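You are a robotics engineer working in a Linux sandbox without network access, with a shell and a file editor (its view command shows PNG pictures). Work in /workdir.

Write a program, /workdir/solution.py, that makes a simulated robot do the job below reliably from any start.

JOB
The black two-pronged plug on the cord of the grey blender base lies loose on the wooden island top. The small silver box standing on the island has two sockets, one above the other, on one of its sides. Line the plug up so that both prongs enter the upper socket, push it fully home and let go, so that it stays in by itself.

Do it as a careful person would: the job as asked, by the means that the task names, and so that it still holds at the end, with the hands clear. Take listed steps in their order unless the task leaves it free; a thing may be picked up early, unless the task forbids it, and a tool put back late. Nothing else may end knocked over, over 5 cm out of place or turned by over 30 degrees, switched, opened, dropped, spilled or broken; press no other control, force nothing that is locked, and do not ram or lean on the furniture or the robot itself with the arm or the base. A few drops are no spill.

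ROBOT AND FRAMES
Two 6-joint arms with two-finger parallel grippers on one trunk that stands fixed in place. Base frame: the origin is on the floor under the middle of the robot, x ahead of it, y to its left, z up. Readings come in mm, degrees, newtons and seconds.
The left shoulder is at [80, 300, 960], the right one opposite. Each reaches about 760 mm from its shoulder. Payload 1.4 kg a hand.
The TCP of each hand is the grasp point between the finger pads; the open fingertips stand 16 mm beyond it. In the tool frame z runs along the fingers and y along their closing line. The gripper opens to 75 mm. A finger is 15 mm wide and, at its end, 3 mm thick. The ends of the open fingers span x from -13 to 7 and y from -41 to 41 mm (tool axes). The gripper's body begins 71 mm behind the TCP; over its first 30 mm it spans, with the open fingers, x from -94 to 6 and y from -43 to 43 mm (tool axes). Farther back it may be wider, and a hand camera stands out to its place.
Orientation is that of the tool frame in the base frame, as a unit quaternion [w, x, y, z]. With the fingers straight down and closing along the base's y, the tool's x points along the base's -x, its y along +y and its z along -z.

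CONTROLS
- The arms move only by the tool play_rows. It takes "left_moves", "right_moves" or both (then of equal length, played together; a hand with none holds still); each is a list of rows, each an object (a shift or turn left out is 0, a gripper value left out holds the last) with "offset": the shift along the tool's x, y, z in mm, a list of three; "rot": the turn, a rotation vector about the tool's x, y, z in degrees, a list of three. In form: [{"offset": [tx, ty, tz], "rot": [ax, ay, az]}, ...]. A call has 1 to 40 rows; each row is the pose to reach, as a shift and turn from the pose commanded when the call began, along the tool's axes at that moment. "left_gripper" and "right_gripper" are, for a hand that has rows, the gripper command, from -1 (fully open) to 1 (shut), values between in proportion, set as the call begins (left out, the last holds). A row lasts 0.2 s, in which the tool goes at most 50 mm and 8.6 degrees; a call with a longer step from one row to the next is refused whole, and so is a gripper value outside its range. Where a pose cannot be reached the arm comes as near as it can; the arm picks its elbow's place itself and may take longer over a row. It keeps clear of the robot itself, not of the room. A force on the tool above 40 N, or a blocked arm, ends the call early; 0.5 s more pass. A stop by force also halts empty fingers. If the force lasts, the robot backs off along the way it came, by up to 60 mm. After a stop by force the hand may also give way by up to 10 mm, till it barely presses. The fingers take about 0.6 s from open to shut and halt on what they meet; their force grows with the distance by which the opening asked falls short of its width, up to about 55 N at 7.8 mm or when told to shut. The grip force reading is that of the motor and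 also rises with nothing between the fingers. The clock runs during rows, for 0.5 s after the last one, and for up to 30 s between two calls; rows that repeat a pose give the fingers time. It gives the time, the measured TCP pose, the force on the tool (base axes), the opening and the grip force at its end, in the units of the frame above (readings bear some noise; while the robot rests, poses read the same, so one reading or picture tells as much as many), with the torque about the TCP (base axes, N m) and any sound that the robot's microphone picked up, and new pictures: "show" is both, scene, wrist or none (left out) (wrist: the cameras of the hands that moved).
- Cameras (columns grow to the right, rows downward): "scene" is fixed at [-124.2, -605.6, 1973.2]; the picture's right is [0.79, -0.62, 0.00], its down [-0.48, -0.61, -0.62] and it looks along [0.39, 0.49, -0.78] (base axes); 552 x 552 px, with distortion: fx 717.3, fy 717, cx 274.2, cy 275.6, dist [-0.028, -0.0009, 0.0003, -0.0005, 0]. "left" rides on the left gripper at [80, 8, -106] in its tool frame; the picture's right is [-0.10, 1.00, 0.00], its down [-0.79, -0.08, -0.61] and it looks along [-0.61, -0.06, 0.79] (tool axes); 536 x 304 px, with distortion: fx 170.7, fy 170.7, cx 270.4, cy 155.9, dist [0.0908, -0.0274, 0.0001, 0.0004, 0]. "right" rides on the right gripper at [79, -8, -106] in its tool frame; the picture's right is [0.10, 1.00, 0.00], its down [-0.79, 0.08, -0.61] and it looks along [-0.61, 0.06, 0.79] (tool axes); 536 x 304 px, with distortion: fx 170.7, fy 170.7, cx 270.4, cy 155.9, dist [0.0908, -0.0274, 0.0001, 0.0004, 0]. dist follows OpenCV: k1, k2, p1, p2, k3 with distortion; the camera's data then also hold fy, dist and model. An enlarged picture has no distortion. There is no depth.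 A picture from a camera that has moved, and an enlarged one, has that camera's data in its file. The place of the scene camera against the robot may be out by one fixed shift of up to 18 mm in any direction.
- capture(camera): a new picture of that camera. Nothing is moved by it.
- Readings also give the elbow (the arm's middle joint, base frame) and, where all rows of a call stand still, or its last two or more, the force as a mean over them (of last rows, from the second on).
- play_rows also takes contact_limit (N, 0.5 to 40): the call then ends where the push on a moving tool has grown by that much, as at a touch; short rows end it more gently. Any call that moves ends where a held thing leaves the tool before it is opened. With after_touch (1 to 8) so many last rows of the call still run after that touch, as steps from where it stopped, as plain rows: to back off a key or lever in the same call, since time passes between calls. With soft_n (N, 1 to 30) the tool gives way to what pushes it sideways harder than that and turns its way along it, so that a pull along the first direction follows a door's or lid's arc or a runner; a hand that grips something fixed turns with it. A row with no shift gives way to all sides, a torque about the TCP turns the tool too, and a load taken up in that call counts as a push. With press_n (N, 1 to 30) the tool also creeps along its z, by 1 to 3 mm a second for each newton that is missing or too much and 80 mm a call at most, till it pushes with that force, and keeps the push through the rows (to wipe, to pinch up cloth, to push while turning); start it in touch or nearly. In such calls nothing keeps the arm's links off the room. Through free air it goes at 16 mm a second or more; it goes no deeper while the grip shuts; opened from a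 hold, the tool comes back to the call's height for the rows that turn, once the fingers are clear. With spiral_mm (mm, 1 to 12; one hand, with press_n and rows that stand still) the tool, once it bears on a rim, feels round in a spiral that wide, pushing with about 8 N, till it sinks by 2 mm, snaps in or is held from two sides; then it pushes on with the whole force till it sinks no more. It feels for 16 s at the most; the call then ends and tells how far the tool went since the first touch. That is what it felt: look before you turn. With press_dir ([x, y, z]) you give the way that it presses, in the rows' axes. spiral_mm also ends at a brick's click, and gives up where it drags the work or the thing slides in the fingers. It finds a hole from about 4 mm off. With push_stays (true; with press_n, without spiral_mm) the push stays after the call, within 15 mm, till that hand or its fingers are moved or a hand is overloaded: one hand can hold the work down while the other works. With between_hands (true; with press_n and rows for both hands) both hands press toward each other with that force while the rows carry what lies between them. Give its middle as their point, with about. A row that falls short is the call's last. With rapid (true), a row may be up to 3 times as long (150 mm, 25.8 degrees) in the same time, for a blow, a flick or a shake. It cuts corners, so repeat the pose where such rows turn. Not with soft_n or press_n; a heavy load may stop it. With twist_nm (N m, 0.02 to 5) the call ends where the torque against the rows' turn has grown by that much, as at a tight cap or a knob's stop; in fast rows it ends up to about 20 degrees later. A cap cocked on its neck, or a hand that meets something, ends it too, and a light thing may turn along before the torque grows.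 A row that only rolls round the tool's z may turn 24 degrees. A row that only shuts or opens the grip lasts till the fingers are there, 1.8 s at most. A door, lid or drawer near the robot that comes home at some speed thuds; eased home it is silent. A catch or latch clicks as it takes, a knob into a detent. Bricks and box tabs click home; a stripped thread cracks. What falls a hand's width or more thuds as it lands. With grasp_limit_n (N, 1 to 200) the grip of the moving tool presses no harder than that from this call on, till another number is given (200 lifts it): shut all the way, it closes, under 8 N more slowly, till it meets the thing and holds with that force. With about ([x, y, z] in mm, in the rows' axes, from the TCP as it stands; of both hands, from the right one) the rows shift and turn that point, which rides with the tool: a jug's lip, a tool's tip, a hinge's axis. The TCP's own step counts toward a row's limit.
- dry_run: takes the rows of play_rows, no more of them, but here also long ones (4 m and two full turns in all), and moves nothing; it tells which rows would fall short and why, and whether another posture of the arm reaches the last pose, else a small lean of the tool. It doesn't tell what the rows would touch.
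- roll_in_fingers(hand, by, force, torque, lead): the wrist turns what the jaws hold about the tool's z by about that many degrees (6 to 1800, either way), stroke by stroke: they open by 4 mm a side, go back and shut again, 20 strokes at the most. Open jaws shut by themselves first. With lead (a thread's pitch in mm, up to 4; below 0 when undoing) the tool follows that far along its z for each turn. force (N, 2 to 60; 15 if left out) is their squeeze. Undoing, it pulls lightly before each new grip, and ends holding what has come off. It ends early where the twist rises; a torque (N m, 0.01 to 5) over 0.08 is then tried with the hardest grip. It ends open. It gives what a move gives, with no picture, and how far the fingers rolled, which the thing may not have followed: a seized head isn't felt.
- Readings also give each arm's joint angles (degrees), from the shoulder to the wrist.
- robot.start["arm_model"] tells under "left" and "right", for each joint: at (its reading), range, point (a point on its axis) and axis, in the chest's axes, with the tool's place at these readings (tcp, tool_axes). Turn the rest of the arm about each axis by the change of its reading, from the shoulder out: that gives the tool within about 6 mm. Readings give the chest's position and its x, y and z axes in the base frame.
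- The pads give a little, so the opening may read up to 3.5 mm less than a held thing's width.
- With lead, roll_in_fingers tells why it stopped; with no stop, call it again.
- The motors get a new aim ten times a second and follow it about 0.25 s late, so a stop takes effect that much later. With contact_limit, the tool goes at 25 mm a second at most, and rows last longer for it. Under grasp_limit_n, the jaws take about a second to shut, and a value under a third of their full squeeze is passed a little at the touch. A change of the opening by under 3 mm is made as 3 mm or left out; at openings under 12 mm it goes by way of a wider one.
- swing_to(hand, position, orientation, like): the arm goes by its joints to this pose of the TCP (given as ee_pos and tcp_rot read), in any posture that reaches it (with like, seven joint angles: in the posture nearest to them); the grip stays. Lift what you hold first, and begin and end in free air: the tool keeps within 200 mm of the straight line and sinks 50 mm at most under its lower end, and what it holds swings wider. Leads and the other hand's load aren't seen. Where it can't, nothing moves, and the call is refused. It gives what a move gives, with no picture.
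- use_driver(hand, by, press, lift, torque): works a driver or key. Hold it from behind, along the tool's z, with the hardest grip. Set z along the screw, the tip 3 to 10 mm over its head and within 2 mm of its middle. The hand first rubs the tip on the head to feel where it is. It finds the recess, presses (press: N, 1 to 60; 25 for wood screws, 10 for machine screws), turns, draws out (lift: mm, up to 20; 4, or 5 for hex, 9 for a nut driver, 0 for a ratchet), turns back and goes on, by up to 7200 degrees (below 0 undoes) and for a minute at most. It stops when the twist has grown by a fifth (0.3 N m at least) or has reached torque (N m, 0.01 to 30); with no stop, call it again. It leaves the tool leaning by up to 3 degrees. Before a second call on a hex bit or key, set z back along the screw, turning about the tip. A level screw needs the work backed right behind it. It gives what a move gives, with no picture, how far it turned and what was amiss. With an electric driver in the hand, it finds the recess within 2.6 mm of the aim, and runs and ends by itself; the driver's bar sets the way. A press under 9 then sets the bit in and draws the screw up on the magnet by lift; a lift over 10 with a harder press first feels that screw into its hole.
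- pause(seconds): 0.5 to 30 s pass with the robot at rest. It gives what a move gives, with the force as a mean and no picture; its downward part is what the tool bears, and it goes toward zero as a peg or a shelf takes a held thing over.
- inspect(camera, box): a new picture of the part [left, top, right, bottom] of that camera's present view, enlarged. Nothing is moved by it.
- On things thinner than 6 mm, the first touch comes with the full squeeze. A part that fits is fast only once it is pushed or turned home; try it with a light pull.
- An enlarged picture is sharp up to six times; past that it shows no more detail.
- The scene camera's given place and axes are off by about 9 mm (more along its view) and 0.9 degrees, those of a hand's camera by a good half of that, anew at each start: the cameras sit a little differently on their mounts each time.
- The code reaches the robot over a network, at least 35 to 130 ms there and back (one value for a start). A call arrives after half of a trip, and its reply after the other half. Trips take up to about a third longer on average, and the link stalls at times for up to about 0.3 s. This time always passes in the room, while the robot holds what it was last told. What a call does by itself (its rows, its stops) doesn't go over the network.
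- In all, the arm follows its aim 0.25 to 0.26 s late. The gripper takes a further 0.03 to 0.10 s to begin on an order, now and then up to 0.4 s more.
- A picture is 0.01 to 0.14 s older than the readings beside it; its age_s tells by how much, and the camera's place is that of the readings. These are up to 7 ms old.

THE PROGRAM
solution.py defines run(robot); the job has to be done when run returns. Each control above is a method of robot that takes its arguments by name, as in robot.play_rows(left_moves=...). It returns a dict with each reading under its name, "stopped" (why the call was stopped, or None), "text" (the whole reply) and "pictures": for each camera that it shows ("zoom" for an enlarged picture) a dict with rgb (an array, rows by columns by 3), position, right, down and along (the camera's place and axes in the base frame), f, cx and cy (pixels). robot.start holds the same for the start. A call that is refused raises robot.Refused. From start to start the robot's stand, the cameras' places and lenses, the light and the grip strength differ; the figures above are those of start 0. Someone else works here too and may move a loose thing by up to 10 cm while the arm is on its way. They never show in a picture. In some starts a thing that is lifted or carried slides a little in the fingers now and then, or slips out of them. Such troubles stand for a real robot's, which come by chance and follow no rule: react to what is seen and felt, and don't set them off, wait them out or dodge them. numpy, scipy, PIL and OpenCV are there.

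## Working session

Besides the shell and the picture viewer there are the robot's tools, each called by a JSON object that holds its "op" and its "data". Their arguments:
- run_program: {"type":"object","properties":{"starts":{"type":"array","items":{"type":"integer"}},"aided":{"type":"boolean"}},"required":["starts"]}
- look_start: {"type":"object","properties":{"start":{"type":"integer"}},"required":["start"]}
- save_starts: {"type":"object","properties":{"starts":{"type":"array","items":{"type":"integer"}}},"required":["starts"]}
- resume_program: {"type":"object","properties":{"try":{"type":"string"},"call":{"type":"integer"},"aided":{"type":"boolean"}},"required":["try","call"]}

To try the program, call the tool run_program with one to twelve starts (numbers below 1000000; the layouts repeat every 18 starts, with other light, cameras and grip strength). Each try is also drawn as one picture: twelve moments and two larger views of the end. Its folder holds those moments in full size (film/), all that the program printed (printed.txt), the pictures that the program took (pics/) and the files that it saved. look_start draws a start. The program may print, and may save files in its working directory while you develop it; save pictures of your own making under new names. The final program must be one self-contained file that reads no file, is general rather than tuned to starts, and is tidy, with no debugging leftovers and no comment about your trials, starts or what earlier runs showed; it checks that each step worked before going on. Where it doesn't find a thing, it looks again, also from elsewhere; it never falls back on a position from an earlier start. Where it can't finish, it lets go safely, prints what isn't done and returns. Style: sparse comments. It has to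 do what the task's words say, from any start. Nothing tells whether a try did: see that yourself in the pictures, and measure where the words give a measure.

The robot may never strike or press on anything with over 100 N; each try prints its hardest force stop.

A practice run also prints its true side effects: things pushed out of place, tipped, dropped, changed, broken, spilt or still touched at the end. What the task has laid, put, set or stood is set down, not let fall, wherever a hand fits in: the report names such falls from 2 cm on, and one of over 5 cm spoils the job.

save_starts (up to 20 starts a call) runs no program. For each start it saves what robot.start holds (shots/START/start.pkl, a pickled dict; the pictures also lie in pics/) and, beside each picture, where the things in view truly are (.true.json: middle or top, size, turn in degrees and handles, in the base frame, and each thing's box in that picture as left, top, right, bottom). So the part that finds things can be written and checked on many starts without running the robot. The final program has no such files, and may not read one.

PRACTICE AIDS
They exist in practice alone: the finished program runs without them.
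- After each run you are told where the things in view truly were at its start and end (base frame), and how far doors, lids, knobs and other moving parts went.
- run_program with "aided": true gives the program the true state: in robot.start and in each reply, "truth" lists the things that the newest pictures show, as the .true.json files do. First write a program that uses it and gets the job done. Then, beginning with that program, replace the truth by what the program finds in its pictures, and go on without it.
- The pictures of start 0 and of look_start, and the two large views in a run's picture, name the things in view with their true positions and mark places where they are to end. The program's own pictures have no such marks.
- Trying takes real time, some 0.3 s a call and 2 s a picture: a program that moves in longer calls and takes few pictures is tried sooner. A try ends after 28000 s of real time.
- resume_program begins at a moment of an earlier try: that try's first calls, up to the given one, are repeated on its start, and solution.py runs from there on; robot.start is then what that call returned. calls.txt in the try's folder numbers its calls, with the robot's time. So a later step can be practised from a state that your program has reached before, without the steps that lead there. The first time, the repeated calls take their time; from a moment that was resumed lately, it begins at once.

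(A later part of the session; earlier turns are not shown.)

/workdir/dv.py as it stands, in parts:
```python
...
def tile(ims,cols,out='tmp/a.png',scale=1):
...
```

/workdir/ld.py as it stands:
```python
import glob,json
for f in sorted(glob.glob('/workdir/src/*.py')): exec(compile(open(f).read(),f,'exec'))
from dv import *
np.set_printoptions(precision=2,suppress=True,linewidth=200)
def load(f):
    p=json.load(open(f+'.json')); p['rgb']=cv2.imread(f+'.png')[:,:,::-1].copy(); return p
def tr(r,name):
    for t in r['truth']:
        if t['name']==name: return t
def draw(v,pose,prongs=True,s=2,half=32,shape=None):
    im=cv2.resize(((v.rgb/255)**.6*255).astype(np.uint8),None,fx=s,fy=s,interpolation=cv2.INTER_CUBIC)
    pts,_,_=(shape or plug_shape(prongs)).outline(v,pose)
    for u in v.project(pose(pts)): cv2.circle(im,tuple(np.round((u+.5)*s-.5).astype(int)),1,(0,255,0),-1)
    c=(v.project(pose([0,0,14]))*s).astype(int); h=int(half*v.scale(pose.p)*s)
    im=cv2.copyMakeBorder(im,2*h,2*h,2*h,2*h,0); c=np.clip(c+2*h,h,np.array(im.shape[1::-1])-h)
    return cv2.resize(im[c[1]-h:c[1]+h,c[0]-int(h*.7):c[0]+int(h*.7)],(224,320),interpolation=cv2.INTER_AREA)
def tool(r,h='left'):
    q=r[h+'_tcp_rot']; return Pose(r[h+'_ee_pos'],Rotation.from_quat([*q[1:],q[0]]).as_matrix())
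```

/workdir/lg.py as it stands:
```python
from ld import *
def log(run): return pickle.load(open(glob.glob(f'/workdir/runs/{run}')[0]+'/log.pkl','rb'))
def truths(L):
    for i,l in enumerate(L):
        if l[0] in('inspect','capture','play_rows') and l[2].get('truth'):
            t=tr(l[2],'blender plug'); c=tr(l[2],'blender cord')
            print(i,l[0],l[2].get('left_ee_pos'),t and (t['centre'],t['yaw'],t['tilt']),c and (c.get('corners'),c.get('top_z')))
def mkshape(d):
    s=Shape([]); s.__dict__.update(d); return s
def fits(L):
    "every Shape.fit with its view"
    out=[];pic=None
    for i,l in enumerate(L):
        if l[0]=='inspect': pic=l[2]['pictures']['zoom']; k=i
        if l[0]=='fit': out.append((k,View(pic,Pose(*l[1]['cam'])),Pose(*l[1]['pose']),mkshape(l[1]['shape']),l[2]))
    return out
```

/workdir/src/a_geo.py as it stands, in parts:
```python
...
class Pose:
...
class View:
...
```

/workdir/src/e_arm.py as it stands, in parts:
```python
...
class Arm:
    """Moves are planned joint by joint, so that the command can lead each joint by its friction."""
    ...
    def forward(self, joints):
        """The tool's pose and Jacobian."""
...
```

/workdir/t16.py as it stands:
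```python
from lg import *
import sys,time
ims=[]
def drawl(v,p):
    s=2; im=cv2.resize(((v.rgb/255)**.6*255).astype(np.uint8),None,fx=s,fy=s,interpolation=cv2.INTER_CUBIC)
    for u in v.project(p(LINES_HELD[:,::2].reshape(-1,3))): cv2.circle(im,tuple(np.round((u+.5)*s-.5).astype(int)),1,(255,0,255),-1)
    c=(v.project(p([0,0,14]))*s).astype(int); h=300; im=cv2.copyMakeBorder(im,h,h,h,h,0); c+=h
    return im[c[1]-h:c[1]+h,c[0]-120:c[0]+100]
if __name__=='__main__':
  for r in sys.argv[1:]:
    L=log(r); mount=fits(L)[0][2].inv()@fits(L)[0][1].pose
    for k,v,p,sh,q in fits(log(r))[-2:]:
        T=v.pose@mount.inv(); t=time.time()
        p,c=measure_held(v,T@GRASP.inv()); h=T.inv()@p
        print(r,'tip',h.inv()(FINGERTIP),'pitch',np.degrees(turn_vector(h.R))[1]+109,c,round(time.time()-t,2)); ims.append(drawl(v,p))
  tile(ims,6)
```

```bash
cd /workdir && cat > t18.py <<'EOF'
from lg import *
from t16 import drawl
import sys
def helds(r):
    L=log(r); out=[]
    for l in L:
        if l[0]=='inspect': pic=l[2]['pictures']['zoom']
        if l[0]=='held': out.append((View(pic,Pose(*l[1]['cam'])),Pose(*l[1]['guess']),Pose(*l[1]['pose']),l[2]))
    return out
if __name__=='__main__':
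    ims=[]
    for r in sys.argv[1:]:
        for v,g,p,c in helds(r)[-2:]:
            print(c); ims.append(drawl(v,p))
    tile(ims,6)
EOF
python3 t18.py 019_start0 019_start1 019_start3; cat > t19.py <<'EOF'
from lg import *
L=log('019_start1'); 
class R: pass
r=R(); r.start=L[0][2]; a=Arm(r)
last=None
for i,l in enumerate(L):
    if l[0]=='play_rows': rep=l[2]
    if l[0]=='joints': J=l[1]
    if l[0]=='note' and l[1]=='press':
        T,jac=a.forward(J['q1']); w=np.r_[rep['left_contact_force'],1000*np.array(rep['left_moment'])]
        print(np.degrees(J['cmd']-J['q1']),-(jac.T@w)/1000, np.degrees(J['q1']-J['q0']))
EOF
python3 t19.py
```

```text
[0.21 0.35 0.5  0.56 0.93 0.09 0.6 ]
[0.02 0.16 0.7  0.19 0.03 0.03 0.06]
[0.41 0.58 0.73 0.32 1.22 0.39 0.77]
[0.13 0.35 0.51 0.12 0.31 0.   0.11]
[0.53 0.54 0.48 0.48 1.25 0.19 0.77]
[0.11 0.61 0.61 0.01 0.01 0.01 0.69]
[ 0.89  0.32 -0.53  0.05 -1.12 -0.03] [ 1.65  0.28 -0.87  0.06 -0.41 -0.07] [ 0.11  0.1  -0.02 -0.27  0.17 -0.02]
[ 1.28  0.42 -0.66 -0.   -2.17 -0.03] [ 2.17  0.32 -1.    0.1  -0.62 -0.08] [ 0.17 -0.01 -0.04  0.05  0.39  0.  ]
[ 1.7   0.56 -0.78 -0.14 -3.15  0.01] [ 2.45  0.89 -0.51  0.35 -0.71 -0.18] [ 0.15 -0.06 -0.    0.13  0.32 -0.03]
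[ 2.07  0.5  -0.85  0.16 -4.29  0.03] [ 3.59  0.61 -0.95  0.22 -1.03 -0.12] [ 0.19  0.13 -0.02 -0.3   0.48 -0.02]
[ 2.56  0.56 -0.91  0.13 -5.01  0.04] [ 4.21  0.51 -1.13  0.15 -1.21 -0.13] [ 0.06  0.01 -0.04  0.04  0.06  0.  ]
[ 2.99  0.64 -0.99  0.1  -5.9  -0.06] [ 5.04  0.31 -1.51  0.09 -1.42 -0.14] [ 0.13 -0.03 -0.02  0.03  0.24  0.11]
[ 3.38  0.76 -1.13  0.08 -6.96 -0.06] [ 4.93  0.03 -1.15 -0.03 -1.39 -0.1 ] [ 0.18 -0.07  0.04  0.03  0.4   0.  ]
[ 3.88  0.81 -1.23  0.08 -7.68 -0.05] [ 5.83  0.31 -1.45  0.06 -1.56 -0.09] [ 0.06 -0.    0.   -0.    0.06  0.  ]
[ 4.34  0.69 -1.28  0.49 -8.49  0.14] [ 6.93  0.74 -1.38  0.17 -1.89 -0.04] [ 0.1   0.16 -0.04 -0.41  0.16 -0.19]
[ 4.85  0.7  -1.33  0.46 -9.19  0.15] [ 7.3   0.15 -2.08 -0.05 -1.94 -0.02] [ 0.05  0.03 -0.05  0.02  0.05 -0.  ]
[ 0.3  -0.04 -0.   -0.16 -0.69  0.08] [ 0.44 -0.64 -0.6  -0.29 -0.19 -0.  ] [-0.3   0.04  0.    0.16  0.69 -0.08]
```

View /workdir/tmp/a.png

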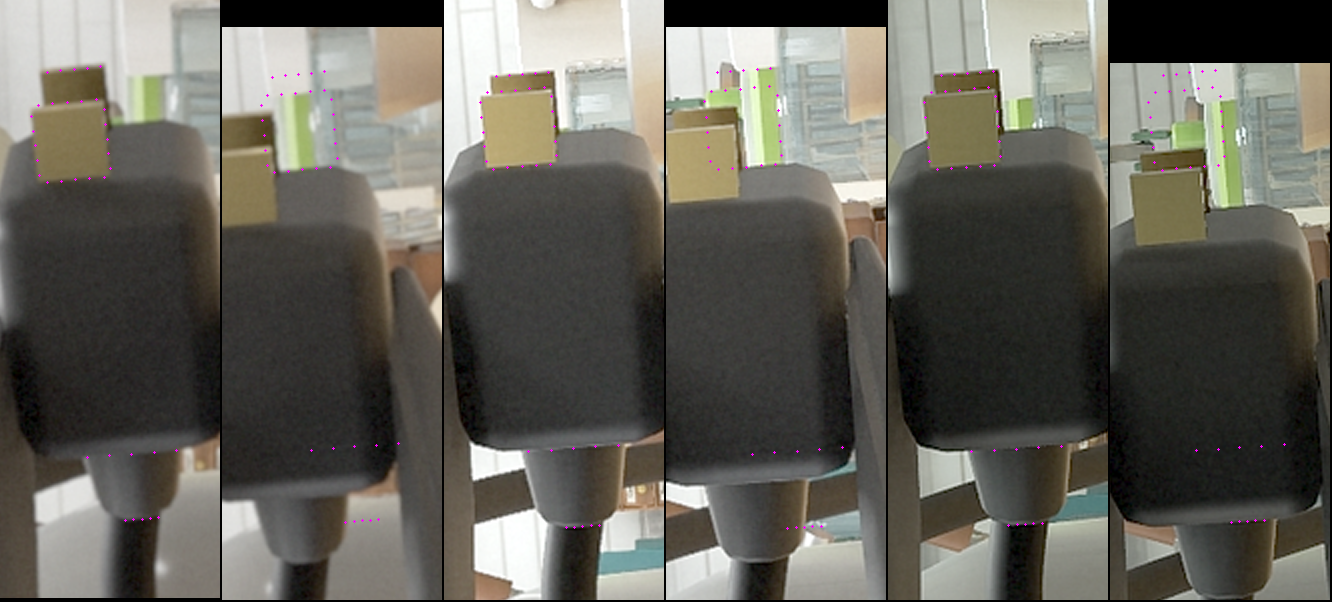

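```bash
cd /workdir && sed -n '/offer 26/,/press 9/p' runs/019_start1/notes.txt | cut -c1-140; for r in 006 008 009; do echo $r; grep -o "err \[[^]]*\]\|F \[[^]]*\]\|(\[[^)]*)\|heard.*" runs/${r}_start0/printed.txt | paste -sd' ' | sed 's/err /\n/g; s/\.0\b//g' | awk '{$1=$2=$3="";print}' | cut -c1-70 | pr -3 -t -w200; done
```

```text
offer 26 [-0.1, 4.4, 27.1] None
move [584.1, -43.6, 984.4] err [0.3, 0.3, 1.0] F [-3.0, 1.7, 0.4]
offer 17 [-0.4, 1.0, 17.4] None
move [584.3, -47.6, 984.2] err [0.5, 1.3, 0.9] F [-1.6, 3.2, 0.9]
offer 12 [-0.5, 0.9, 13.3] None
move [583.4, -52.6, 981.6] err [-0.4, -0.7, -1.7] F [-3.6, 3.3, -0.3]
offer 9 [0.3, -1.8, 8.3] [587.0, -48.0, 989.0, 178.0, 89]
move [584.1, -54.3, 983.3] err [0.3, 0.1, 0.0] F [-5.8, 5.1, 0.7]
offer 6.5 [-0.3, 0.1, 6.6] [588.0, -50.0, 991.0, 178.0, 90]
move [583.7, -56.0, 982.0] err [-0.0, 0.4, -1.2] F [-2.3, 2.5, 0.2]
offer 4.5 [-0.0, -1.3, 4.9] [588.0, -52.0, 989.0, 178.0, 90]
move [583.5, -56.2, 982.8] err [-0.2, 0.2, -0.4] F [-0.1, 1.4, -3.1]
offer 4.5 [0.2, -0.5, 4.7] [588.0, -52.0, 989.0, 178.0, 89]
line_up drift [0.038, 0.03, -0.008]
move [584.2, -59.3, 984.6] err [0.5, 0.1, 1.4] F [-2.8, 4.1, 0.3]
offer 1.5 [-0.5, 1.4, 1.7] [589.0, -55.0, 991.0, 178.0, 90]
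press 5 [583.9, -59.9, 984.8, -59.5, 83.1, -82.3] F [-3.2, 5.5, 0.2] None [589.0, -55.0, 991.0, 178.0, 90]
press 9 [583.6, -60.5, 985.0, -59.6, 83.0, -82.1] F [-3.6, 6.6, 0.1] None [589.0, -55.0, 991.0, 179.0, 90]
006
								      F [-1.4, 1.4, -1.6] ([491, -33, 992], 178, 89)		      	 -2.2] F [-2.5, 2.8, -0.3] ([493, -49, 993], 179, 89)
   F [2.4, -1.6, -2.7] ([485, -17, 981], 177, 89)		      F [-1, 1, 0.2] ([491, -34, 992], 178, 89)			      	 -2.4] F [-5.1, 4.3, 1.9] ([494, -51, 993], 179, 89)
   F [-3.4, -2.4, -3.1] ([485, -16, 981], 177, 89)		      -1.8] F [-3.1, 3.1, 0.4] ([492, -36, 993], 178, 89)	      	 -2.4] F [-1.8, 3.2, -0.6] ([494, -55, 992], 179, 89)
   ] F [-5.2, -0.5, -4.8] ([485, -16, 981], 177, 89)		      -0.8] F [-2.1, 3, 0.1] ([492, -38, 994], 179, 89)		      	 -2.3] F [-3.1, 4.7, 0.4] ([495, -55, 992], 179, 89)
   -1.6] F [3.5, 0.7, 2.1] ([485, -16, 981], 177, 89)		      -1.1] F [-1.9, 2.7, 0] ([492, -41, 994], 179, 89)		      	 -2.4] F [-3.2, 7.1, 1.3] ([496, -55, 993], 180, 89)
   -0.2] F [2.7, 0.7, 1.5] ([485, -16, 981], 177, 89)		      -1.3] F [-2.7, 3.5, -0.3] ([493, -44, 994], 179, 89)	      	 -2.2] F [-4.5, 8.3, -0.1] ([497, -55, 993], -180, 89)
   F [-0.4, 1, -2.5] ([489, -25, 988], 177, 89)			      -2.2] F [-2.3, 3.9, -0.8] ([492, -47, 993], 179, 89)	      	 -2.2] F [-6.6, 11.2, 1.5] ([497, -55, 993], -180, 89)
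   F [-0.8, 1.3, -2] ([491, -32, 992], 178, 89)
008

009
```

```bash
cd /workdir && for r in 008 009; do echo $r; ls runs/${r}_start0 | paste -sd' '; cut -c1-170 runs/${r}_start0/printed.txt | head -32; done; cat e1.py | tail -40
```

```text
008
calls.txt film film.png pics printed.txt solution.py
(490, 992)  [0.9 1.8 0.5] 2.1 [1.1 1.6 0.5] 2.9 [1.3 1.3 0.5] 3.7 [1.5 1.5 0.5] 5.2 [1.5 1.2 0.5] 7.2 [491.0, -53.0, 989.0]
(490, 994)  [-0.1  2.1  3.6] 2.5 [0.6 1.6 3.1] 3.0 [0.6 1.2 3.1] 5.6 [1.  1.2 3.1] 4.9 [1.3 0.8 3.3] 5.6 [491.0, -53.0, 992.0]
(490, 996)  [0.2 2.2 5.5] 2.8 [0.3 0.8 4.3] 3.0 [0.4 0.3 4.4] 2.4 [0.9 0.  4.1] 2.5 [ 1.3 -0.4  4. ] 5.9 [491.0, -55.0, 993.0]
(490, 987)  [-0.4  1.7 -3.8] 3.1 [ 0.1  1.5 -3.7] 4.2 [ 0.6  0.9 -3.4] 3.4 [ 1.1  0.6 -3.6] 5.4 [ 1.4  0.8 -3.7] 5.7 [490.0, -54.0, 986.0]
(490, 985)  [ 0.1  2.1 -2.9] 2.3 [ 0.4  1.9 -2.7] 1.7 [ 1.   1.5 -2.5] 2.9 [ 2.7  2.1 -2.8] 4.4 [ 3.2  1.8 -2.8] 5.2 [491.0, -53.0, 987.0]
(492, 991)  [3.  1.9 3.1] 2.9 [3.2 1.6 2.8] 2.9 [3.5 1.3 2.9] 4.2 [3.9 1.1 2.9] 4.5 [4.2 0.7 2.9] 6.3 [493.0, -54.0, 993.0]
(493, 991)  [3.4 2.  4.3] 3.1 [3.9 1.6 4.6] 1.5 [4.5 1.5 4.8] 4.6 [4.9 1.2 4.8] 5.3 [5.7 0.9 4.8] 5.9 [494.0, -54.0, 995.0]
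(494, 991)  [ 3.2  3.3 -0.4] 4.0 [ 3.3  3.1 -0.5] 5.2 [ 3.2  2.9 -0.6] 5.4 [ 3.2  2.4 -0.8] 6.8 [ 3.   1.9 -0.6] 8.6 [491.0, -53.0, 989.0]
(488, 991)  [-1.   2.2 -1. ] 0.9 [-1.6  1.  -0.9] 1.0 [-1.1  0.3 -1.3] 2.2 [-0.8  0.1 -1.2] 2.4 [-0.6 -0.1 -1.3] 3.5 [488.0, -55.0, 988.0]
(487, 991)  [-2.2  2.3  0.5] 3.2 [-2.3  1.4  0.2] 4.4 [-1.5  1.   0. ] 2.9 [ 0.   0.8 -0.2] 4.4 [ 0.1  0.7 -0.2] 4.6 [490.0, -53.0, 989.0]
(486, 991)  [-2.2  3.1  1.4] 2.1 [-2.3  2.5  0.9] 3.9 [-0.2  1.   0.6] 2.8 [-0.3  0.7  0.6] 3.9 [-0.3  0.4  0.6] 6.0 [490.0, -53.0, 989.0]
009
calls.txt film film.png log.pkl pics printed.txt solution.py

def run(robot):
    b=Bot(robot)
    note=b.note; b.note=lambda h:b.pics.update(b.last.get('pictures',{}))
    plug=np.array(b.truth('blender plug')['centre']); sock=np.array(b.truth('island outlet upper socket')['centre'])+[0,3,-30]
    D={'start':robot.start}
    def grip(bb,az=0):
        r=np.radians(bb); return rotm([0,0,np.radians(az)])@frame([np.cos(r),0,-np.sin(r)],[-np.sin(r),0,-np.cos(r)])
    p,R=b.cmd['left']
    b.move('left',[p[0],p[1],960])
    def shoot(name,zs):
        D[name]=b.last
        P=np.array((b.truth('blender plug') or {'centre':plug})['centre'])
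        tcp,Q=b.pose('left')
        for n,(what,half) in zs.items():
            D[name+'_'+n]=b.zoom('left',{'p':P+[0,0,8],'s':sock,'f':tcp+Q@[0,0,16]}[what],half)
        t=b.truth('blender plug'); print(name,t and (t['centre'],t['yaw'],t['tilt']))
    b.move('left',[370,170,1020],grip(58,-25),show='wrist')
    shoot('a',{'s':('s',75),'p':('p',45),'f':('f',67)})
    b.move('left',plug+[-85,-15,65],grip(55),show='wrist')
    shoot('b',{'s':('s',90),'p':('p',45)})
    b.move('left',plug+[-45,-20,15],grip(52),show='wrist')
    shoot('c',{'s':('s',90),'p':('p',67)})
    pickle.dump(D,open('data.pkl','wb'))
```

```bash
cd /workdir && ls && wc -l src/*.py && cat mk.sh dev.py show.sh && cat src/a_geo.py src/b_socket.py
```

```text
__pycache__
dev.py
dv.py
e1.py
kin.py
ld.py
lg.py
lib0.py
mk.sh
out.sh
ov.py
pics
runs
sheet.py
shots
show.sh
solution.py
src
start0
t1.py
t10.py
t11.py
t12.py
t13.py
t14.py
t15.py
t16.py
t17.py
t18.py
t19.py
t2.py
t3.py
t4.py
t5.py
t6.py
t7.py
t8.py
t9.py
tmp
x1.py
x2.py
x3.py
  133 src/a_geo.py
  113 src/b_socket.py
  123 src/c_shape.py
   47 src/d_plug.py
   52 src/d_prongs.py
  140 src/e_arm.py
  173 src/f_job.py
  781 total
cat src/*.py "$@" > solution.py; python3 -m py_compile solution.py


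# ---- development logging
import pickle, traceback
LOG=[]
class Spy:
    def __init__(s,r): s._r=r; s.start=r.start; s.Refused=r.Refused; s.last=r.start; LOG.append(('start',{},r.start))
    def __getattr__(s,n):
        def f(**kw):
            out=getattr(s._r,n)(**kw); LOG.append((n,kw,out))
            if n=='play_rows': s.last=out
            return out
        return f
def _tr(r):
    for t in r.get('truth') or []:
        if t['name']=='blender plug': return t['centre']+[t['yaw'],t['tilt']]
def _p(p): return np.round(np.r_[p.p,np.degrees(turn_vector(p.R))],1).tolist()
def _wrap(cls,name,after):
    if not hasattr(cls,name): return
    f=getattr(cls,name)
    def g(self,*a,**k):
        try: out=f(self,*a,**k)
        except Trouble as t:
            LOG.append(('note',name,'TROUBLE %s'%t)); raise
        LOG.append(('note',name,after(self,a,out))); return out
    setattr(cls,name,g)
_play=Arm.play
def _play2(self,commands,**o):
    q,l=self.joints,self.lead; out=_play(self,commands,**o); LOG.append(('joints',dict(q0=q,lead=l,cmd=commands[-1],q1=self.joints),None)); return out
Arm.play=_play2
_fit=Shape.find
def _fit2(self,view,*a,**k):
    out=_fit(self,view,*a,**k); LOG.append(('fit',dict(pose=(out[0].p,out[0].R),cam=(view.pose.p,view.pose.R),shape=self.__dict__),out[1])); return out
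Shape.find=_fit2
def _q(): return round([l for l in LOG if l[0]=='fit'][-1][2],2)
def _tl(): return _tr([l for l in LOG if l[0] in('inspect','play_rows')][-1][2])
def _heard(a): return [l for l in a.text.split('\n') if not l.startswith(('t:','left_','right_','chest','left joints','right joints'))]
_wrap(Arm,'calibrate',lambda s,a,o:(o,_q(),_p(s.mount)))
_wrap(Arm,'move',lambda s,a,o:(_p(s.tool)[:3],'err',np.round(s.tool.p-a[0].p,1).tolist(),'F',s.force.tolist(),*_heard(s)))
_wrap(Arm,'press',lambda s,a,o:(round(np.linalg.norm(a[0])),_p(s.tool),'F',s.force.tolist(),o,_tl(),*_heard(s)))
_wrap(Arm,'grip',lambda s,a,o:(a[0],s.opening,o,_tl(),*_heard(s)))
_wrap(Job,'spot_socket',lambda s,a,o:o and _p(o))
_wrap(Job,'spot_plug',lambda s,a,o:o and (_p(o),_q()))
_wrap(Job,'follow_plug',lambda s,a,o:(_p(o),_q(),_tl()))
_mh=measure_held
def measure_held(view,guess):
    out=_mh(view,guess); LOG.append(('held',dict(pose=(out[0].p,out[0].R),guess=(guess.p,guess.R),cam=(view.pose.p,view.pose.R)),out[1])); return out
_wrap(Job,'see_held',lambda s,a,o:('tip',np.round(s.held.inv()(FINGERTIP),1).tolist(),'pitch',round(_p(s.held)[4]+109,1),np.round([l for l in LOG if l[0]=='held'][-1][2],2).tolist(),_tl()))
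_wrap(Job,'see_socket',lambda s,a,o:(np.round(s.socket.p,1).tolist(),np.round(np.degrees(turn_vector(s.socket.R@axes(Y,-X).T)),1).tolist(),'h',round(s.height(s.arm.tool),1),'centre',np.round(s.socket.inv()(s.arm.tool(s.held([0,0,18]))),1).tolist()))
def _now(s):
    r=s.robot
    return _tr(r._r.capture(camera='left')) if 'truth' in r.start else None
_wrap(Job,'offer',lambda s,a,o:(a[0],np.round(s.miss((0,0)),1).tolist(),_now(s.arm) if a[0]<10 else None))
_wrap(Job,'line_up',lambda s,a,o:('drift',np.round(s.drift,3).tolist()))
_wrap(Job,'push',lambda s,a,o:o)
_run=run
def run(robot):
    try: _run(Spy(robot))
    except Exception: traceback.print_exc()
    pickle.dump(LOG,open('log.pkl','wb'))
    with open('notes.txt','w') as f:
        for l in LOG:
            if l[0]=='note': print(l[1],*(l[2] if isinstance(l[2],tuple) else [l[2]]),file=f)
for d in runs/$1; do echo == $d; sed -n '/see_held/,$p' $d/notes.txt | grep -v '^move\|^offer [1-9][0-9.]' | sed 's/\[0\.[0-9]*, [0-9., ]*\] \[/[/; s/\.0\b//g' | cut -c1-${2:-140}; done
"""Plug the blender in: take the plug with the left hand, line it up by the hand camera, push it home."""
import cv2
import numpy as np
from scipy import ndimage
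from scipy.spatial.transform import Rotation

X, Y, Z = np.eye(3)


class Trouble(Exception):
    pass


# ---------------------------------------------------------------- geometry

def unit(v):
    v = np.asarray(v, float)
    return v / np.linalg.norm(v, axis=-1, keepdims=True)


def turn(vector):
    angle = np.linalg.norm(vector)
    if angle < 1e-12:
        return np.eye(3)
    x, y, z = np.asarray(vector) / angle
    k = np.array([[0, -z, y], [z, 0, -x], [-y, x, 0]])
    return np.eye(3) + np.sin(angle) * k + (1 - np.cos(angle)) * k @ k


def turn_vector(matrix):
    return Rotation.from_matrix(matrix).as_rotvec()


def axes(z, x):
    z = unit(z)
    x = unit(x - z * np.dot(x, z))
    return np.column_stack([x, np.cross(z, x), z])


def degrees_between(a, b):
    return np.degrees(np.arccos(np.clip(unit(a) @ unit(b), -1, 1)))


class Pose:
    def __init__(self, p=(0, 0, 0), R=np.eye(3)):
        self.p, self.R = np.array(p, float), np.array(R, float)
        self.x, self.y, self.z = self.R.T

    def __matmul__(self, other):
        return Pose(self(other.p), self.R @ other.R)

    def __call__(self, points):
        return np.asarray(points, float) @ self.R.T + self.p

    def inv(self):
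        return Pose(-self.R.T @ self.p, self.R.T)

    def shifted(self, shift):
        return Pose(self.p + shift, self.R)

    def nudged(self, step):
        """Shifted and turned along its own axes."""
        return self @ Pose(step[:3], turn(step[3:]))

    def step_to(self, other):
        between = self.inv() @ other
        return np.r_[between.p, turn_vector(between.R)]


def spread(mm, degrees):
    return np.r_[np.broadcast_to(mm, 3), np.radians(np.broadcast_to(degrees, 3))]


class View:
    def __init__(self, picture, pose=None):
        self.rgb = np.asarray(picture["rgb"], np.float32)
        self.grey = self.rgb.mean(2)
        self.warm = np.maximum(1.6 * self.rgb[..., 0] - self.rgb[..., 2], 0)
        self.size = np.array(self.grey.shape[::-1])
        self.pose = pose or Pose(picture["position"], axes(picture["along"], np.array(picture["right"])))
        self.f = np.array([picture["f"], picture.get("fy") or picture["f"]])
        self.centre = np.array([picture["cx"], picture["cy"]])
        dist = picture.get("dist")
        self.dist = np.zeros(5) if dist is None else np.array(dist, float)

    def bend(self, xy):
        k1, k2, p1, p2, k3 = self.dist
        x, y = xy[..., 0], xy[..., 1]
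        r = np.minimum(x * x + y * y, 3.0)
        gain = 1 + k1 * r + k2 * r ** 2 + k3 * r ** 3
        return np.stack([x * gain + 2 * p1 * x * y + p2 * (r + 2 * x * x),
                         y * gain + p1 * (r + 2 * y * y) + 2 * p2 * x * y], -1)

    def depth(self, points):
        return (np.asarray(points) - self.pose.p) @ self.pose.z

    def project(self, points):
        local = (np.asarray(points) - self.pose.p) @ self.pose.R
        return self.bend(local[..., :2] / np.maximum(local[..., 2:], 1.0)) * self.f + self.centre

    def ray(self, pixels):
        seen = (np.asarray(pixels, float) - self.centre) / self.f
        xy = seen
        for _ in range(12):
            xy = xy + seen - self.bend(xy)
        return unit(np.concatenate([xy, np.ones_like(xy[..., :1])], -1) @ self.pose.R.T)

    def on_plane(self, pixels, point, normal):
        ray = self.ray(pixels)
        return self.pose.p + ray * (((point - self.pose.p) @ normal) / (ray @ normal))[..., None]

    def scale(self, point):
        """Pixels per millimetre at a point."""
        return self.f[0] / max(self.depth(point), 1.0)

    def shows(self, pixels, margin=0):
        return ((pixels >= margin) & (pixels <= self.size - 1 - margin)).all(-1)


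def sample(image, pixels):
    return ndimage.map_coordinates(image, [pixels[..., 1], pixels[..., 0]], order=1, mode="nearest")


def fit_pose(pose, misfit, prior, doubt, rounds=6):
    """Robust Gauss-Newton fit of misfit(pose), given in units of its noise, tied to a prior."""
    delta = spread(0.01, 0.01)
    for _ in range(rounds):
        r = misfit(pose)
        jac = np.stack([(misfit(pose.nudged(d)) - r) / d.sum() for d in np.diag(delta)], 1)
        weight = 1 / (1 + (r / max(2.0, 2 * np.median(np.abs(r)))) ** 2)
        normal = jac.T @ (jac * weight[:, None]) + np.diag(doubt ** -2.0)
        pose = pose.nudged(np.linalg.solve(normal, pose.step_to(prior) / doubt ** 2 - jac.T @ (r * weight)))
    return pose


# ---------------------------------------------------------------- the socket
# Its frame: origin where the middle of the seated plug's face lies, z out of the plate, y up.

SOCKET_PITCH = 42.0
SOCKET_HEIGHT = 89.0
SLOT_RISE = 3.0
EARTH_DROP = 7.4
HOLES = np.array([[x, y - drop, 0] for drop in (0, SOCKET_PITCH)
                  for x, y in ((-6.5, SLOT_RISE), (6.5, SLOT_RISE), (0, -EARTH_DROP))])
LINES = [np.eye(9, dtype=np.uint8), np.eye(9, dtype=np.uint8)[::-1], np.ones((1, 9), np.uint8), np.ones((9, 1), np.uint8)]


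def dark_spots(view, span):
    """Middles of small dark marks, up to span pixels across, on a pale ground."""
    grey = cv2.GaussianBlur(view.grey, (0, 0), 0.6)
    kernel = np.ones((int(span) | 1,) * 2, np.uint8)
    ground = cv2.morphologyEx(cv2.GaussianBlur(grey, (0, 0), 1.0), cv2.MORPH_CLOSE, kernel)
    darkness = 1 - grey / np.maximum(ground, 1)
    labels, _ = ndimage.label((darkness > 0.17) & (ground > 60), np.ones((3, 3)))
    spots = []
    for index, box in enumerate(ndimage.find_objects(labels), 1):
        rows, cols = box
        if max(rows.stop - rows.start, cols.stop - cols.start) > 2.5 * span:
            continue
        if not view.shows(np.array([[cols.start, rows.start], [cols.stop, rows.stop]]), 3).all():
            continue
        wide = slice(rows.start - 3, rows.stop + 3), slice(cols.start - 3, cols.stop + 3)
        mark = labels[wide] == index
        near = ndimage.binary_dilation(mark)
        rim = ndimage.binary_dilation(near, iterations=2) & ~near
        dark = darkness[wide]
        if dark[mark].max() < 0.27 or np.percentile(grey[wide][rim], 15) < 0.72 * np.median(ground[wide][rim]):
            continue
        share = dark / np.maximum(ndimage.maximum_filter(dark * near, 7), 0.2)
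        row, col = ndimage.center_of_mass(np.clip(share - 0.3, 0, 0.5) * near)
        spots.append([col + wide[1].start, row + wide[0].start])
    return np.array(spots).reshape(-1, 2)


def pale_specks(view):
    """Pixels where small dark marks crowd on a white ground, the likeliest first."""
    white = view.rgb.min(2)
    ground = cv2.morphologyEx(white, cv2.MORPH_CLOSE, np.ones((5, 5), np.uint8))
    lines = np.max([cv2.morphologyEx(ground - white, cv2.MORPH_OPEN, kernel) for kernel in LINES], 0)
    plain = cv2.erode(ground, np.ones((9, 9), np.uint8)) > 0.7 * cv2.dilate(ground, np.ones((9, 9), np.uint8))
    score = cv2.GaussianBlur(np.clip(ground - white - lines - 8, 0, 40) * plain * (ground > 90), (0, 0), 6)
    rows, cols = np.nonzero((score == ndimage.maximum_filter(score, 45)) & (score > 0))
    return np.column_stack([cols, rows])[np.argsort(-score[rows, cols])]


def fit_holes(view, holes, pixels, prior, doubt):
    pose = fit_pose(prior, lambda p: (view.project(p(holes)) - pixels).ravel() / 0.2, prior, doubt, 10)
    return pose, np.linalg.norm(view.project(pose(holes)) - pixels, axis=1).max()


def find_socket(view, nearest=110, farthest=700):
    """The pose of the upper socket, from the pattern of all six holes."""
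    spots = dark_spots(view, 7 * view.f[0] / nearest)
    if len(spots) < 6:
        return None
    rays = view.ray(spots)
    middles = (spots[:, None] + spots[None]) / 2
    gaps = np.linalg.norm(spots[:, None] - spots[None], axis=2)
    found = []
    for i, j in zip(*np.nonzero(gaps > 15)):
        reach = np.linalg.lstsq(np.column_stack([rays[i], -rays[j]]), SOCKET_PITCH * Z, rcond=None)[0]
        ends = view.pose.p + rays[[i, j]] * reach[:, None]
        if not 0.8 * nearest < reach[0] < farthest or degrees_between(ends[0] - ends[1], Z) > 14:
            continue
        chosen = []
        for earth, end in zip((i, j), ends):
            middle = view.project(end + unit(ends[0] - ends[1]) * (SLOT_RISE + EARTH_DROP))
            miss = np.linalg.norm(middles - middle, axis=2) / gaps[i, j]
            miss[(gaps < 0.04 * gaps[i, j]) | (gaps > 0.5 * gaps[i, j])] = 1
            a, b = np.unravel_index(miss.argmin(), miss.shape)
            if miss[a, b] < 0.04:
                chosen += [a, b, earth] if np.cross(rays[a], rays[b])[2] < 0 else [b, a, earth]
        if len(set(chosen)) < 6:
            continue
        facing = unit(-rays[i] * [1, 1, 0])
        for yaw in (-1, 0, 1):
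            normal = turn(yaw * Z) @ facing
            guess = Pose(ends[0] + EARTH_DROP * Z, axes(normal, np.cross(Z, normal)))
            pose, miss = fit_holes(view, HOLES, spots[chosen], guess, spread(100, (8, 100, 8)))
            if miss < 0.5 + 0.008 * gaps[i, j] and degrees_between(pose.y, Z) < 12:
                found.append((miss + 0.05 * degrees_between(pose.y, Z), pose))
    return min(found, key=lambda f: f[0])[1] if found else None


def track_socket(view, guess, doubt, hidden=None):
    """The socket's pose near a guess, from the holes that nothing hides."""
    scale = view.scale(guess.p)
    spots = dark_spots(view, 7 * scale)
    expected = view.project(guess(HOLES))
    free = view.shows(expected, 2 * scale)
    if hidden is not None:
        free &= sample(hidden, expected) < 0.5
    if free.sum() < 3 or len(spots) < 3:
        return None
    holes, expected = HOLES[free], expected[free]
    shifts = (spots[:, None] - expected[None]).reshape(-1, 2)
    shifts = shifts[np.linalg.norm(shifts, axis=1) < 3 * doubt[0] * scale]
    if not len(shifts):
        return None
    misses = np.linalg.norm(spots[None, None] - (expected[None] + shifts[:, None])[:, :, None], axis=3)
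    misses = misses[np.minimum(misses.min(2), 2 * scale).sum(1).argmin()]
    matched = misses.min(1) < 2 * scale
    if matched.sum() < max(3, len(holes) - 1):
        return None
    pose, miss = fit_holes(view, holes[matched], spots[misses.argmin(1)[matched]], guess, doubt)
    return pose if miss < 0.4 + 0.2 * scale else None
```

```bash
cd /workdir && cat src/c_shape.py src/d_plug.py src/d_prongs.py
```

```text
# ---------------------------------------------------------------- dark things, by their outline

FAINT = 0.15


def block(low, high, bevel=0.0):
    low, high = np.array(low, float) + bevel, np.array(high, float) - bevel
    corners = np.array(list(np.ndindex(2, 2, 2)))
    ways = unit(corners[1:]) if bevel else np.zeros((1, 3))
    return np.concatenate([low + c * (high - low) + bevel * ways * (2 * c - 1) for c in corners])


def cone(z0, r0, z1, r1):
    around = np.arange(16) * np.pi / 8
    return np.array([[r * np.cos(a), r * np.sin(a), z] for z, r in ((z0, r0), (z1, r1)) for a in around])


def find_edges(view, tone, pixels, normals, reach, brass, shaded):
    """Along each normal, the distance to the step from dark to light, and its contrast.
    Where a shadow adjoins, the first step counts, else the strongest."""
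    steps = np.arange(-int(reach) - 3, int(reach) + 4)
    across = normals[:, ::-1] * [1, -1]
    at = (pixels[:, None, None] + normals[:, None, None] * steps[:, None, None]
          + across[:, None, None] * np.arange(-1, 2)[:, None])
    profile = np.where(brass[:, None], sample(view.rgb[..., 2], at).mean(2), sample(tone, at).mean(2))
    profile = ndimage.gaussian_filter1d(profile, 0.7, axis=1)
    slope = np.gradient(profile, axis=1)
    level = np.log(profile + 20)
    contrast = np.roll(level, -2, 1) - np.roll(level, 2, 1)
    peak = (slope >= np.roll(slope, 1, 1)) & (slope > np.roll(slope, -1, 1)) & (np.abs(steps) <= reach)
    first = (peak & (contrast > FAINT)).argmax(1)
    strongest = (contrast * peak * np.exp(-0.7 * (steps / reach) ** 2)).argmax(1)
    best = np.where(shaded, first, strongest).clip(1, len(steps) - 2)
    rows = np.arange(len(pixels))
    before, here, after = (slope[rows, best + k] for k in (-1, 0, 1))
    fraction = np.clip(0.5 * (before - after) / np.minimum(before - 2 * here + after, -1e-6), -1, 1)
    return steps[best] + fraction, (contrast * peak)[rows, best]


class Shape:
    """Convex parts, dark or brass. Covers, and clutter in the base frame, hide stretches of their outline."""

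    def __init__(self, dark, brass=(), covers=(), clutter=(), on_wood=False):
        self.dark, self.brass, self.covers, self.clutter, self.on_wood = dark, brass, covers, clutter, on_wood

    def tone(self, view):
        return view.warm if self.on_wood else view.grey

    def outline(self, view, pose):
        """Points of the outline, their outward normals in the picture and whether they are of brass."""
        scale = view.scale(pose.p)
        hulls = []
        for part in [*self.dark, *self.brass, *self.covers, *map(pose.inv(), self.clutter)]:
            pixels = view.project(pose(part))
            order = cv2.convexHull(pixels.astype(np.float32), returnPoints=False).ravel()
            side = np.roll(pixels[order], -1, 0) - pixels[order]
            length = np.linalg.norm(side, axis=1) + 1e-9
            hulls.append((part[order], pixels[order], length, side[:, ::-1] * [1, -1] / length[:, None]))
        found = []
        for index, (corners, _, length, normals) in enumerate(hulls[:len(self.dark) + len(self.brass)]):
            ends = np.r_[0, np.cumsum(length)]
            at = np.arange(0.3 * scale, ends[-1], 0.7 * scale)
            side = np.searchsorted(ends, at) - 1
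            along = (at - ends[side]) / length[side]
            points = corners[side] + along[:, None] * (np.roll(corners, -1, 0) - corners)[side]
            pixels = view.project(pose(points))
            keep = view.shows(pixels, 4)
            for other, (_, starts, _, outward) in enumerate(hulls):
                if other != index:
                    keep &= (pixels @ outward.T - (starts * outward).sum(1)).max(1) > 0.6 * scale
            found.append((points[keep], normals[side][keep], np.full(keep.sum(), index >= len(self.dark))))
        return [np.concatenate(column) for column in zip(*found)]

    def search(self, view, pose, radius):
        """The best match to be had by sliding the shape across the view."""
        scale = view.scale(pose.p)
        points, normals, brass = self.outline(view, pose)
        points, normals = points[~brass][::2], normals[~brass][::2]
        if len(points) < 15:
            return pose
        level = np.log(cv2.GaussianBlur(self.tone(view), (0, 0), 0.5 * scale) + 20)
        steps = np.arange(-radius, radius + 0.1, 0.8) * scale
        shifts = np.stack(np.meshgrid(steps, steps), -1).reshape(-1, 1, 2)
        pixels = view.project(pose(points)) + shifts
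        inside, outside = (sample(level, pixels + side * scale * normals) for side in (-1.2, 1.2))
        score = np.clip(outside - inside, -0.2, 0.6).mean(1)
        ray = view.ray(view.project(pose.p) + shifts[score.argmax(), 0])
        return Pose(view.pose.p + ray * view.depth(pose.p) / (ray @ view.pose.z), pose.R)

    def fit(self, view, pose, prior, doubt, reaches=(3, 2, 1.3, 0.8, 0.6)):
        """The pose by the outline, and the share of that outline that the picture bears out."""
        for reach in reaches:
            if not 70 < view.depth(pose.p) < 1500:
                return pose, 0.0
            scale = view.scale(pose.p)
            points, normals, brass = self.outline(view, pose)
            if len(points) < 40:
                return pose, 0.0
            pixels = view.project(pose(points))
            offset, contrast = find_edges(view, self.tone(view), pixels, normals, max(2.0, reach * scale),
                                          brass, self.on_wood & (points[:, 2] < 2.5))
            good = contrast > FAINT
            if good.sum() < 25:
                return pose, 0.0
            edges = pixels + normals * offset[:, None]
            noise = (0.4 + 0.2 * reach * scale) / np.sqrt(np.clip(contrast[good] / 0.5, 0, 1))

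            def misfit(p):
                return ((view.project(p(points)) - edges) * normals).sum(1)

            pose = fit_pose(pose, lambda p: misfit(p)[good] / noise, prior, doubt, 2)
        return pose, float(np.mean(good * np.exp(-(misfit(pose) / (0.7 + 0.1 * scale)) ** 2)))

    def find(self, view, guesses, radius, doubt, depths=(0,)):
        """The best fit, starting from each guess at each depth along the line of sight."""
        fits = []
        for depth in depths:
            ray = unit(guesses[0].p - view.pose.p)
            shift = self.search(view, guesses[0].shifted(depth * ray), radius).p - guesses[0].p
            fits += [self.fit(view, guess.shifted(shift), guess, doubt) for guess in guesses]
        return max(fits, key=lambda fit: fit[1])


# ---------------------------------------------------------------- the fingers and the plug
# The plug's frame: origin in the middle of its face, z toward the cord, x from prong to prong.

def fingers(opening):
    sections = (16, (-4.6, 6.5), 2.9), (-8, (-25.8, 5.0), 8.3)
    return [np.array([[x, side * (opening / 2 + y), z] for z, xs, thick in sections for x in xs for y in (0, thick)])
            for side in (-1, 1)]


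OPEN_FINGERS = Shape(fingers(75), covers=[block((-29, y, -20), (5, y + 17, -8)) for y in (-57, 40)])
BODY = block((-11.8, -9.75, 0), (11.8, 9.75, 25.5), 3.5)
RELIEF = cone(25.5, 5.35, 35.3, 3.9)
CORD_STUB = cone(35, 4.0, 44, 4.0)
PRONGS = [block((x - 0.75, -5.8, -6.8), (x + 0.75, 0.4, 0)) for x in (-6.5, 6.5)]
MIDDLE = np.array([0, 0, 13.0])


def plug_shape(prongs=False, clutter=()):
    return Shape([BODY, RELIEF], PRONGS if prongs else [], [CORD_STUB], clutter, not prongs)


def dark_lumps(view, table):
    """Places on the table that may be the plug, the likeliest first."""
    xs, ys = (view.pose.p[i] + np.arange(-600, 600, 4.0) for i in (0, 1))
    points = np.stack([*np.meshgrid(xs, ys), np.full((len(ys), len(xs)), table + MIDDLE[2])], -1)
    valid = view.shows(view.project(points), 10) & (view.depth(points) > 90)
    ray = unit(points[valid] - view.pose.p)
    side = unit(np.cross(ray, Z))
    up = np.cross(side, ray)

    def ring(radius, count):
        angles = np.arange(count) * 2 * np.pi / count
        offsets = [radius * (np.cos(a) * side + np.sin(a) * up) for a in angles]
        return np.log([sample(view.grey, view.project(points[valid] + offset)) + 20 for offset in offsets])

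    score = np.zeros(valid.shape)
    score[valid] = np.sort(ring(24, 10), 0)[2] - ring(6, 6).max(0)
    peaks = (score == ndimage.maximum_filter(score, 15)) & (score > 0.25)
    return points[peaks][np.argsort(-score[peaks])]


def recognise_plug(view, point):
    """The plug standing near a point, turned any way: its pose and the fit's quality."""
    guesses = [Pose(point - MIDDLE, turn(yaw * Z)) for yaw in np.radians(np.arange(0, 180, 15))]
    return plug_shape().find(view, guesses, 12, spread((40, 40, 20), (3, 3, 12)), (-20, 0, 20, 40))


# The held plug is measured by lines that stay crisp, as its glossy sides mirror the room:
# the near prong's four edges, the far prong's tip, the back of the body and the end of the relief.
NEAR_PRONG = np.array([-7.05, -2.45, -3.25])
LINES_HELD = np.linspace(*np.array([
    [(-7.05, -5.5, -0.7), (-7.05, -5.5, -5.8)], [(-7.05, 0.6, -0.7), (-7.05, 0.6, -5.8)],
    [(-7.05, -4.9, 0.0), (-7.05, 0.0, 0.0)], [(-6.3, -4.9, -6.5), (-6.3, 0.0, -6.5)],
    [(6.3, -4.9, -6.5), (6.3, 0.0, -6.5)],
    [(-9.4, -4.0, 25.2), (-9.4, 4.0, 25.2)], [(-3.7, -1.6, 35.0), (-3.7, 1.6, 35.0)]]).swapaxes(0, 1), 9, axis=1)


def find_prong(view, guess, radius):
    """The pixel near a guess where a small square of brass stands out best."""
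    red, green, blue = np.moveaxis(view.rgb, 2, 0)
    brass = green - blue - np.maximum(red - 1.35 * green, 0)
    inner, outer = (cv2.blur(brass, (int(mm * view.scale(guess)) | 1,) * 2) for mm in (6, 11))
    pixels = np.indices(view.size).T
    near = np.linalg.norm((pixels - view.project(guess)) / radius, axis=2) < view.scale(guess)
    row, col = np.unravel_index(np.where(near, inner - outer, -99).argmax(), near.shape)
    return np.array([col, row], float), (inner - outer)[row, col]


def measure_held(view, guess):
    """The pose of the plug between flat fingers, and the contrast of each of its lines."""
    pixel, brass = find_prong(view, guess(NEAR_PRONG), (4, 10))
    if brass < 10:
        return guess, np.zeros(len(LINES_HELD))
    ray = view.ray(pixel)
    anchor = view.pose.p + ray * np.linalg.norm(guess(NEAR_PRONG) - view.pose.p)
    ways = axes(ray, guess.y).T
    level = np.log(cv2.GaussianBlur(view.rgb, (0, 0), 0.7) + 30)

    def place(step):
        R = turn(np.radians(step[3]) * guess.y) @ guess.R
        return Pose(anchor + step[:3] @ ways - R @ NEAR_PRONG, R)

    def contrasts(steps):
        pixels = view.project([place(step)(LINES_HELD) for step in steps])
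        normals = unit(pixels[:, :, -1:] - pixels[:, :, :1])[..., ::-1] * [1, -1]
        rise = np.stack([(sample(c, pixels + normals) - sample(c, pixels - normals)).mean(2) for c in level.T.swapaxes(1, 2)], -1)
        away = np.sign((normals[:, 5:, 0] * (pixels[:, 5:, 0] - pixels[:, 2:3, 0])).sum(2))
        return np.column_stack([np.linalg.norm(rise[:, :5], axis=2), np.maximum(-away * rise[:, 5:].sum(2), 0) / 1.7])

    best = np.zeros(4)
    for pair, spans, lines in (((0, 1), (1.5, 2.0), 4), ((2, 3), (12, 12), 7), ((0, 1), (0.4, 0.4), 7), ((2, 3), (1.5, 2), 7)):
        steps = np.tile(best, (31 * 31, 1))
        steps[:, pair] += (np.indices((31, 31)).reshape(2, -1).T / 15 - 1) * spans
        found = contrasts(steps)
        index = (np.sqrt(found[:, :lines]).sum(1) - 0.002 * (steps[:, 2:] ** 2).sum(1) * (spans[0] > 5)).argmax()
        best = steps[index]
    return place(best), found[index]
```

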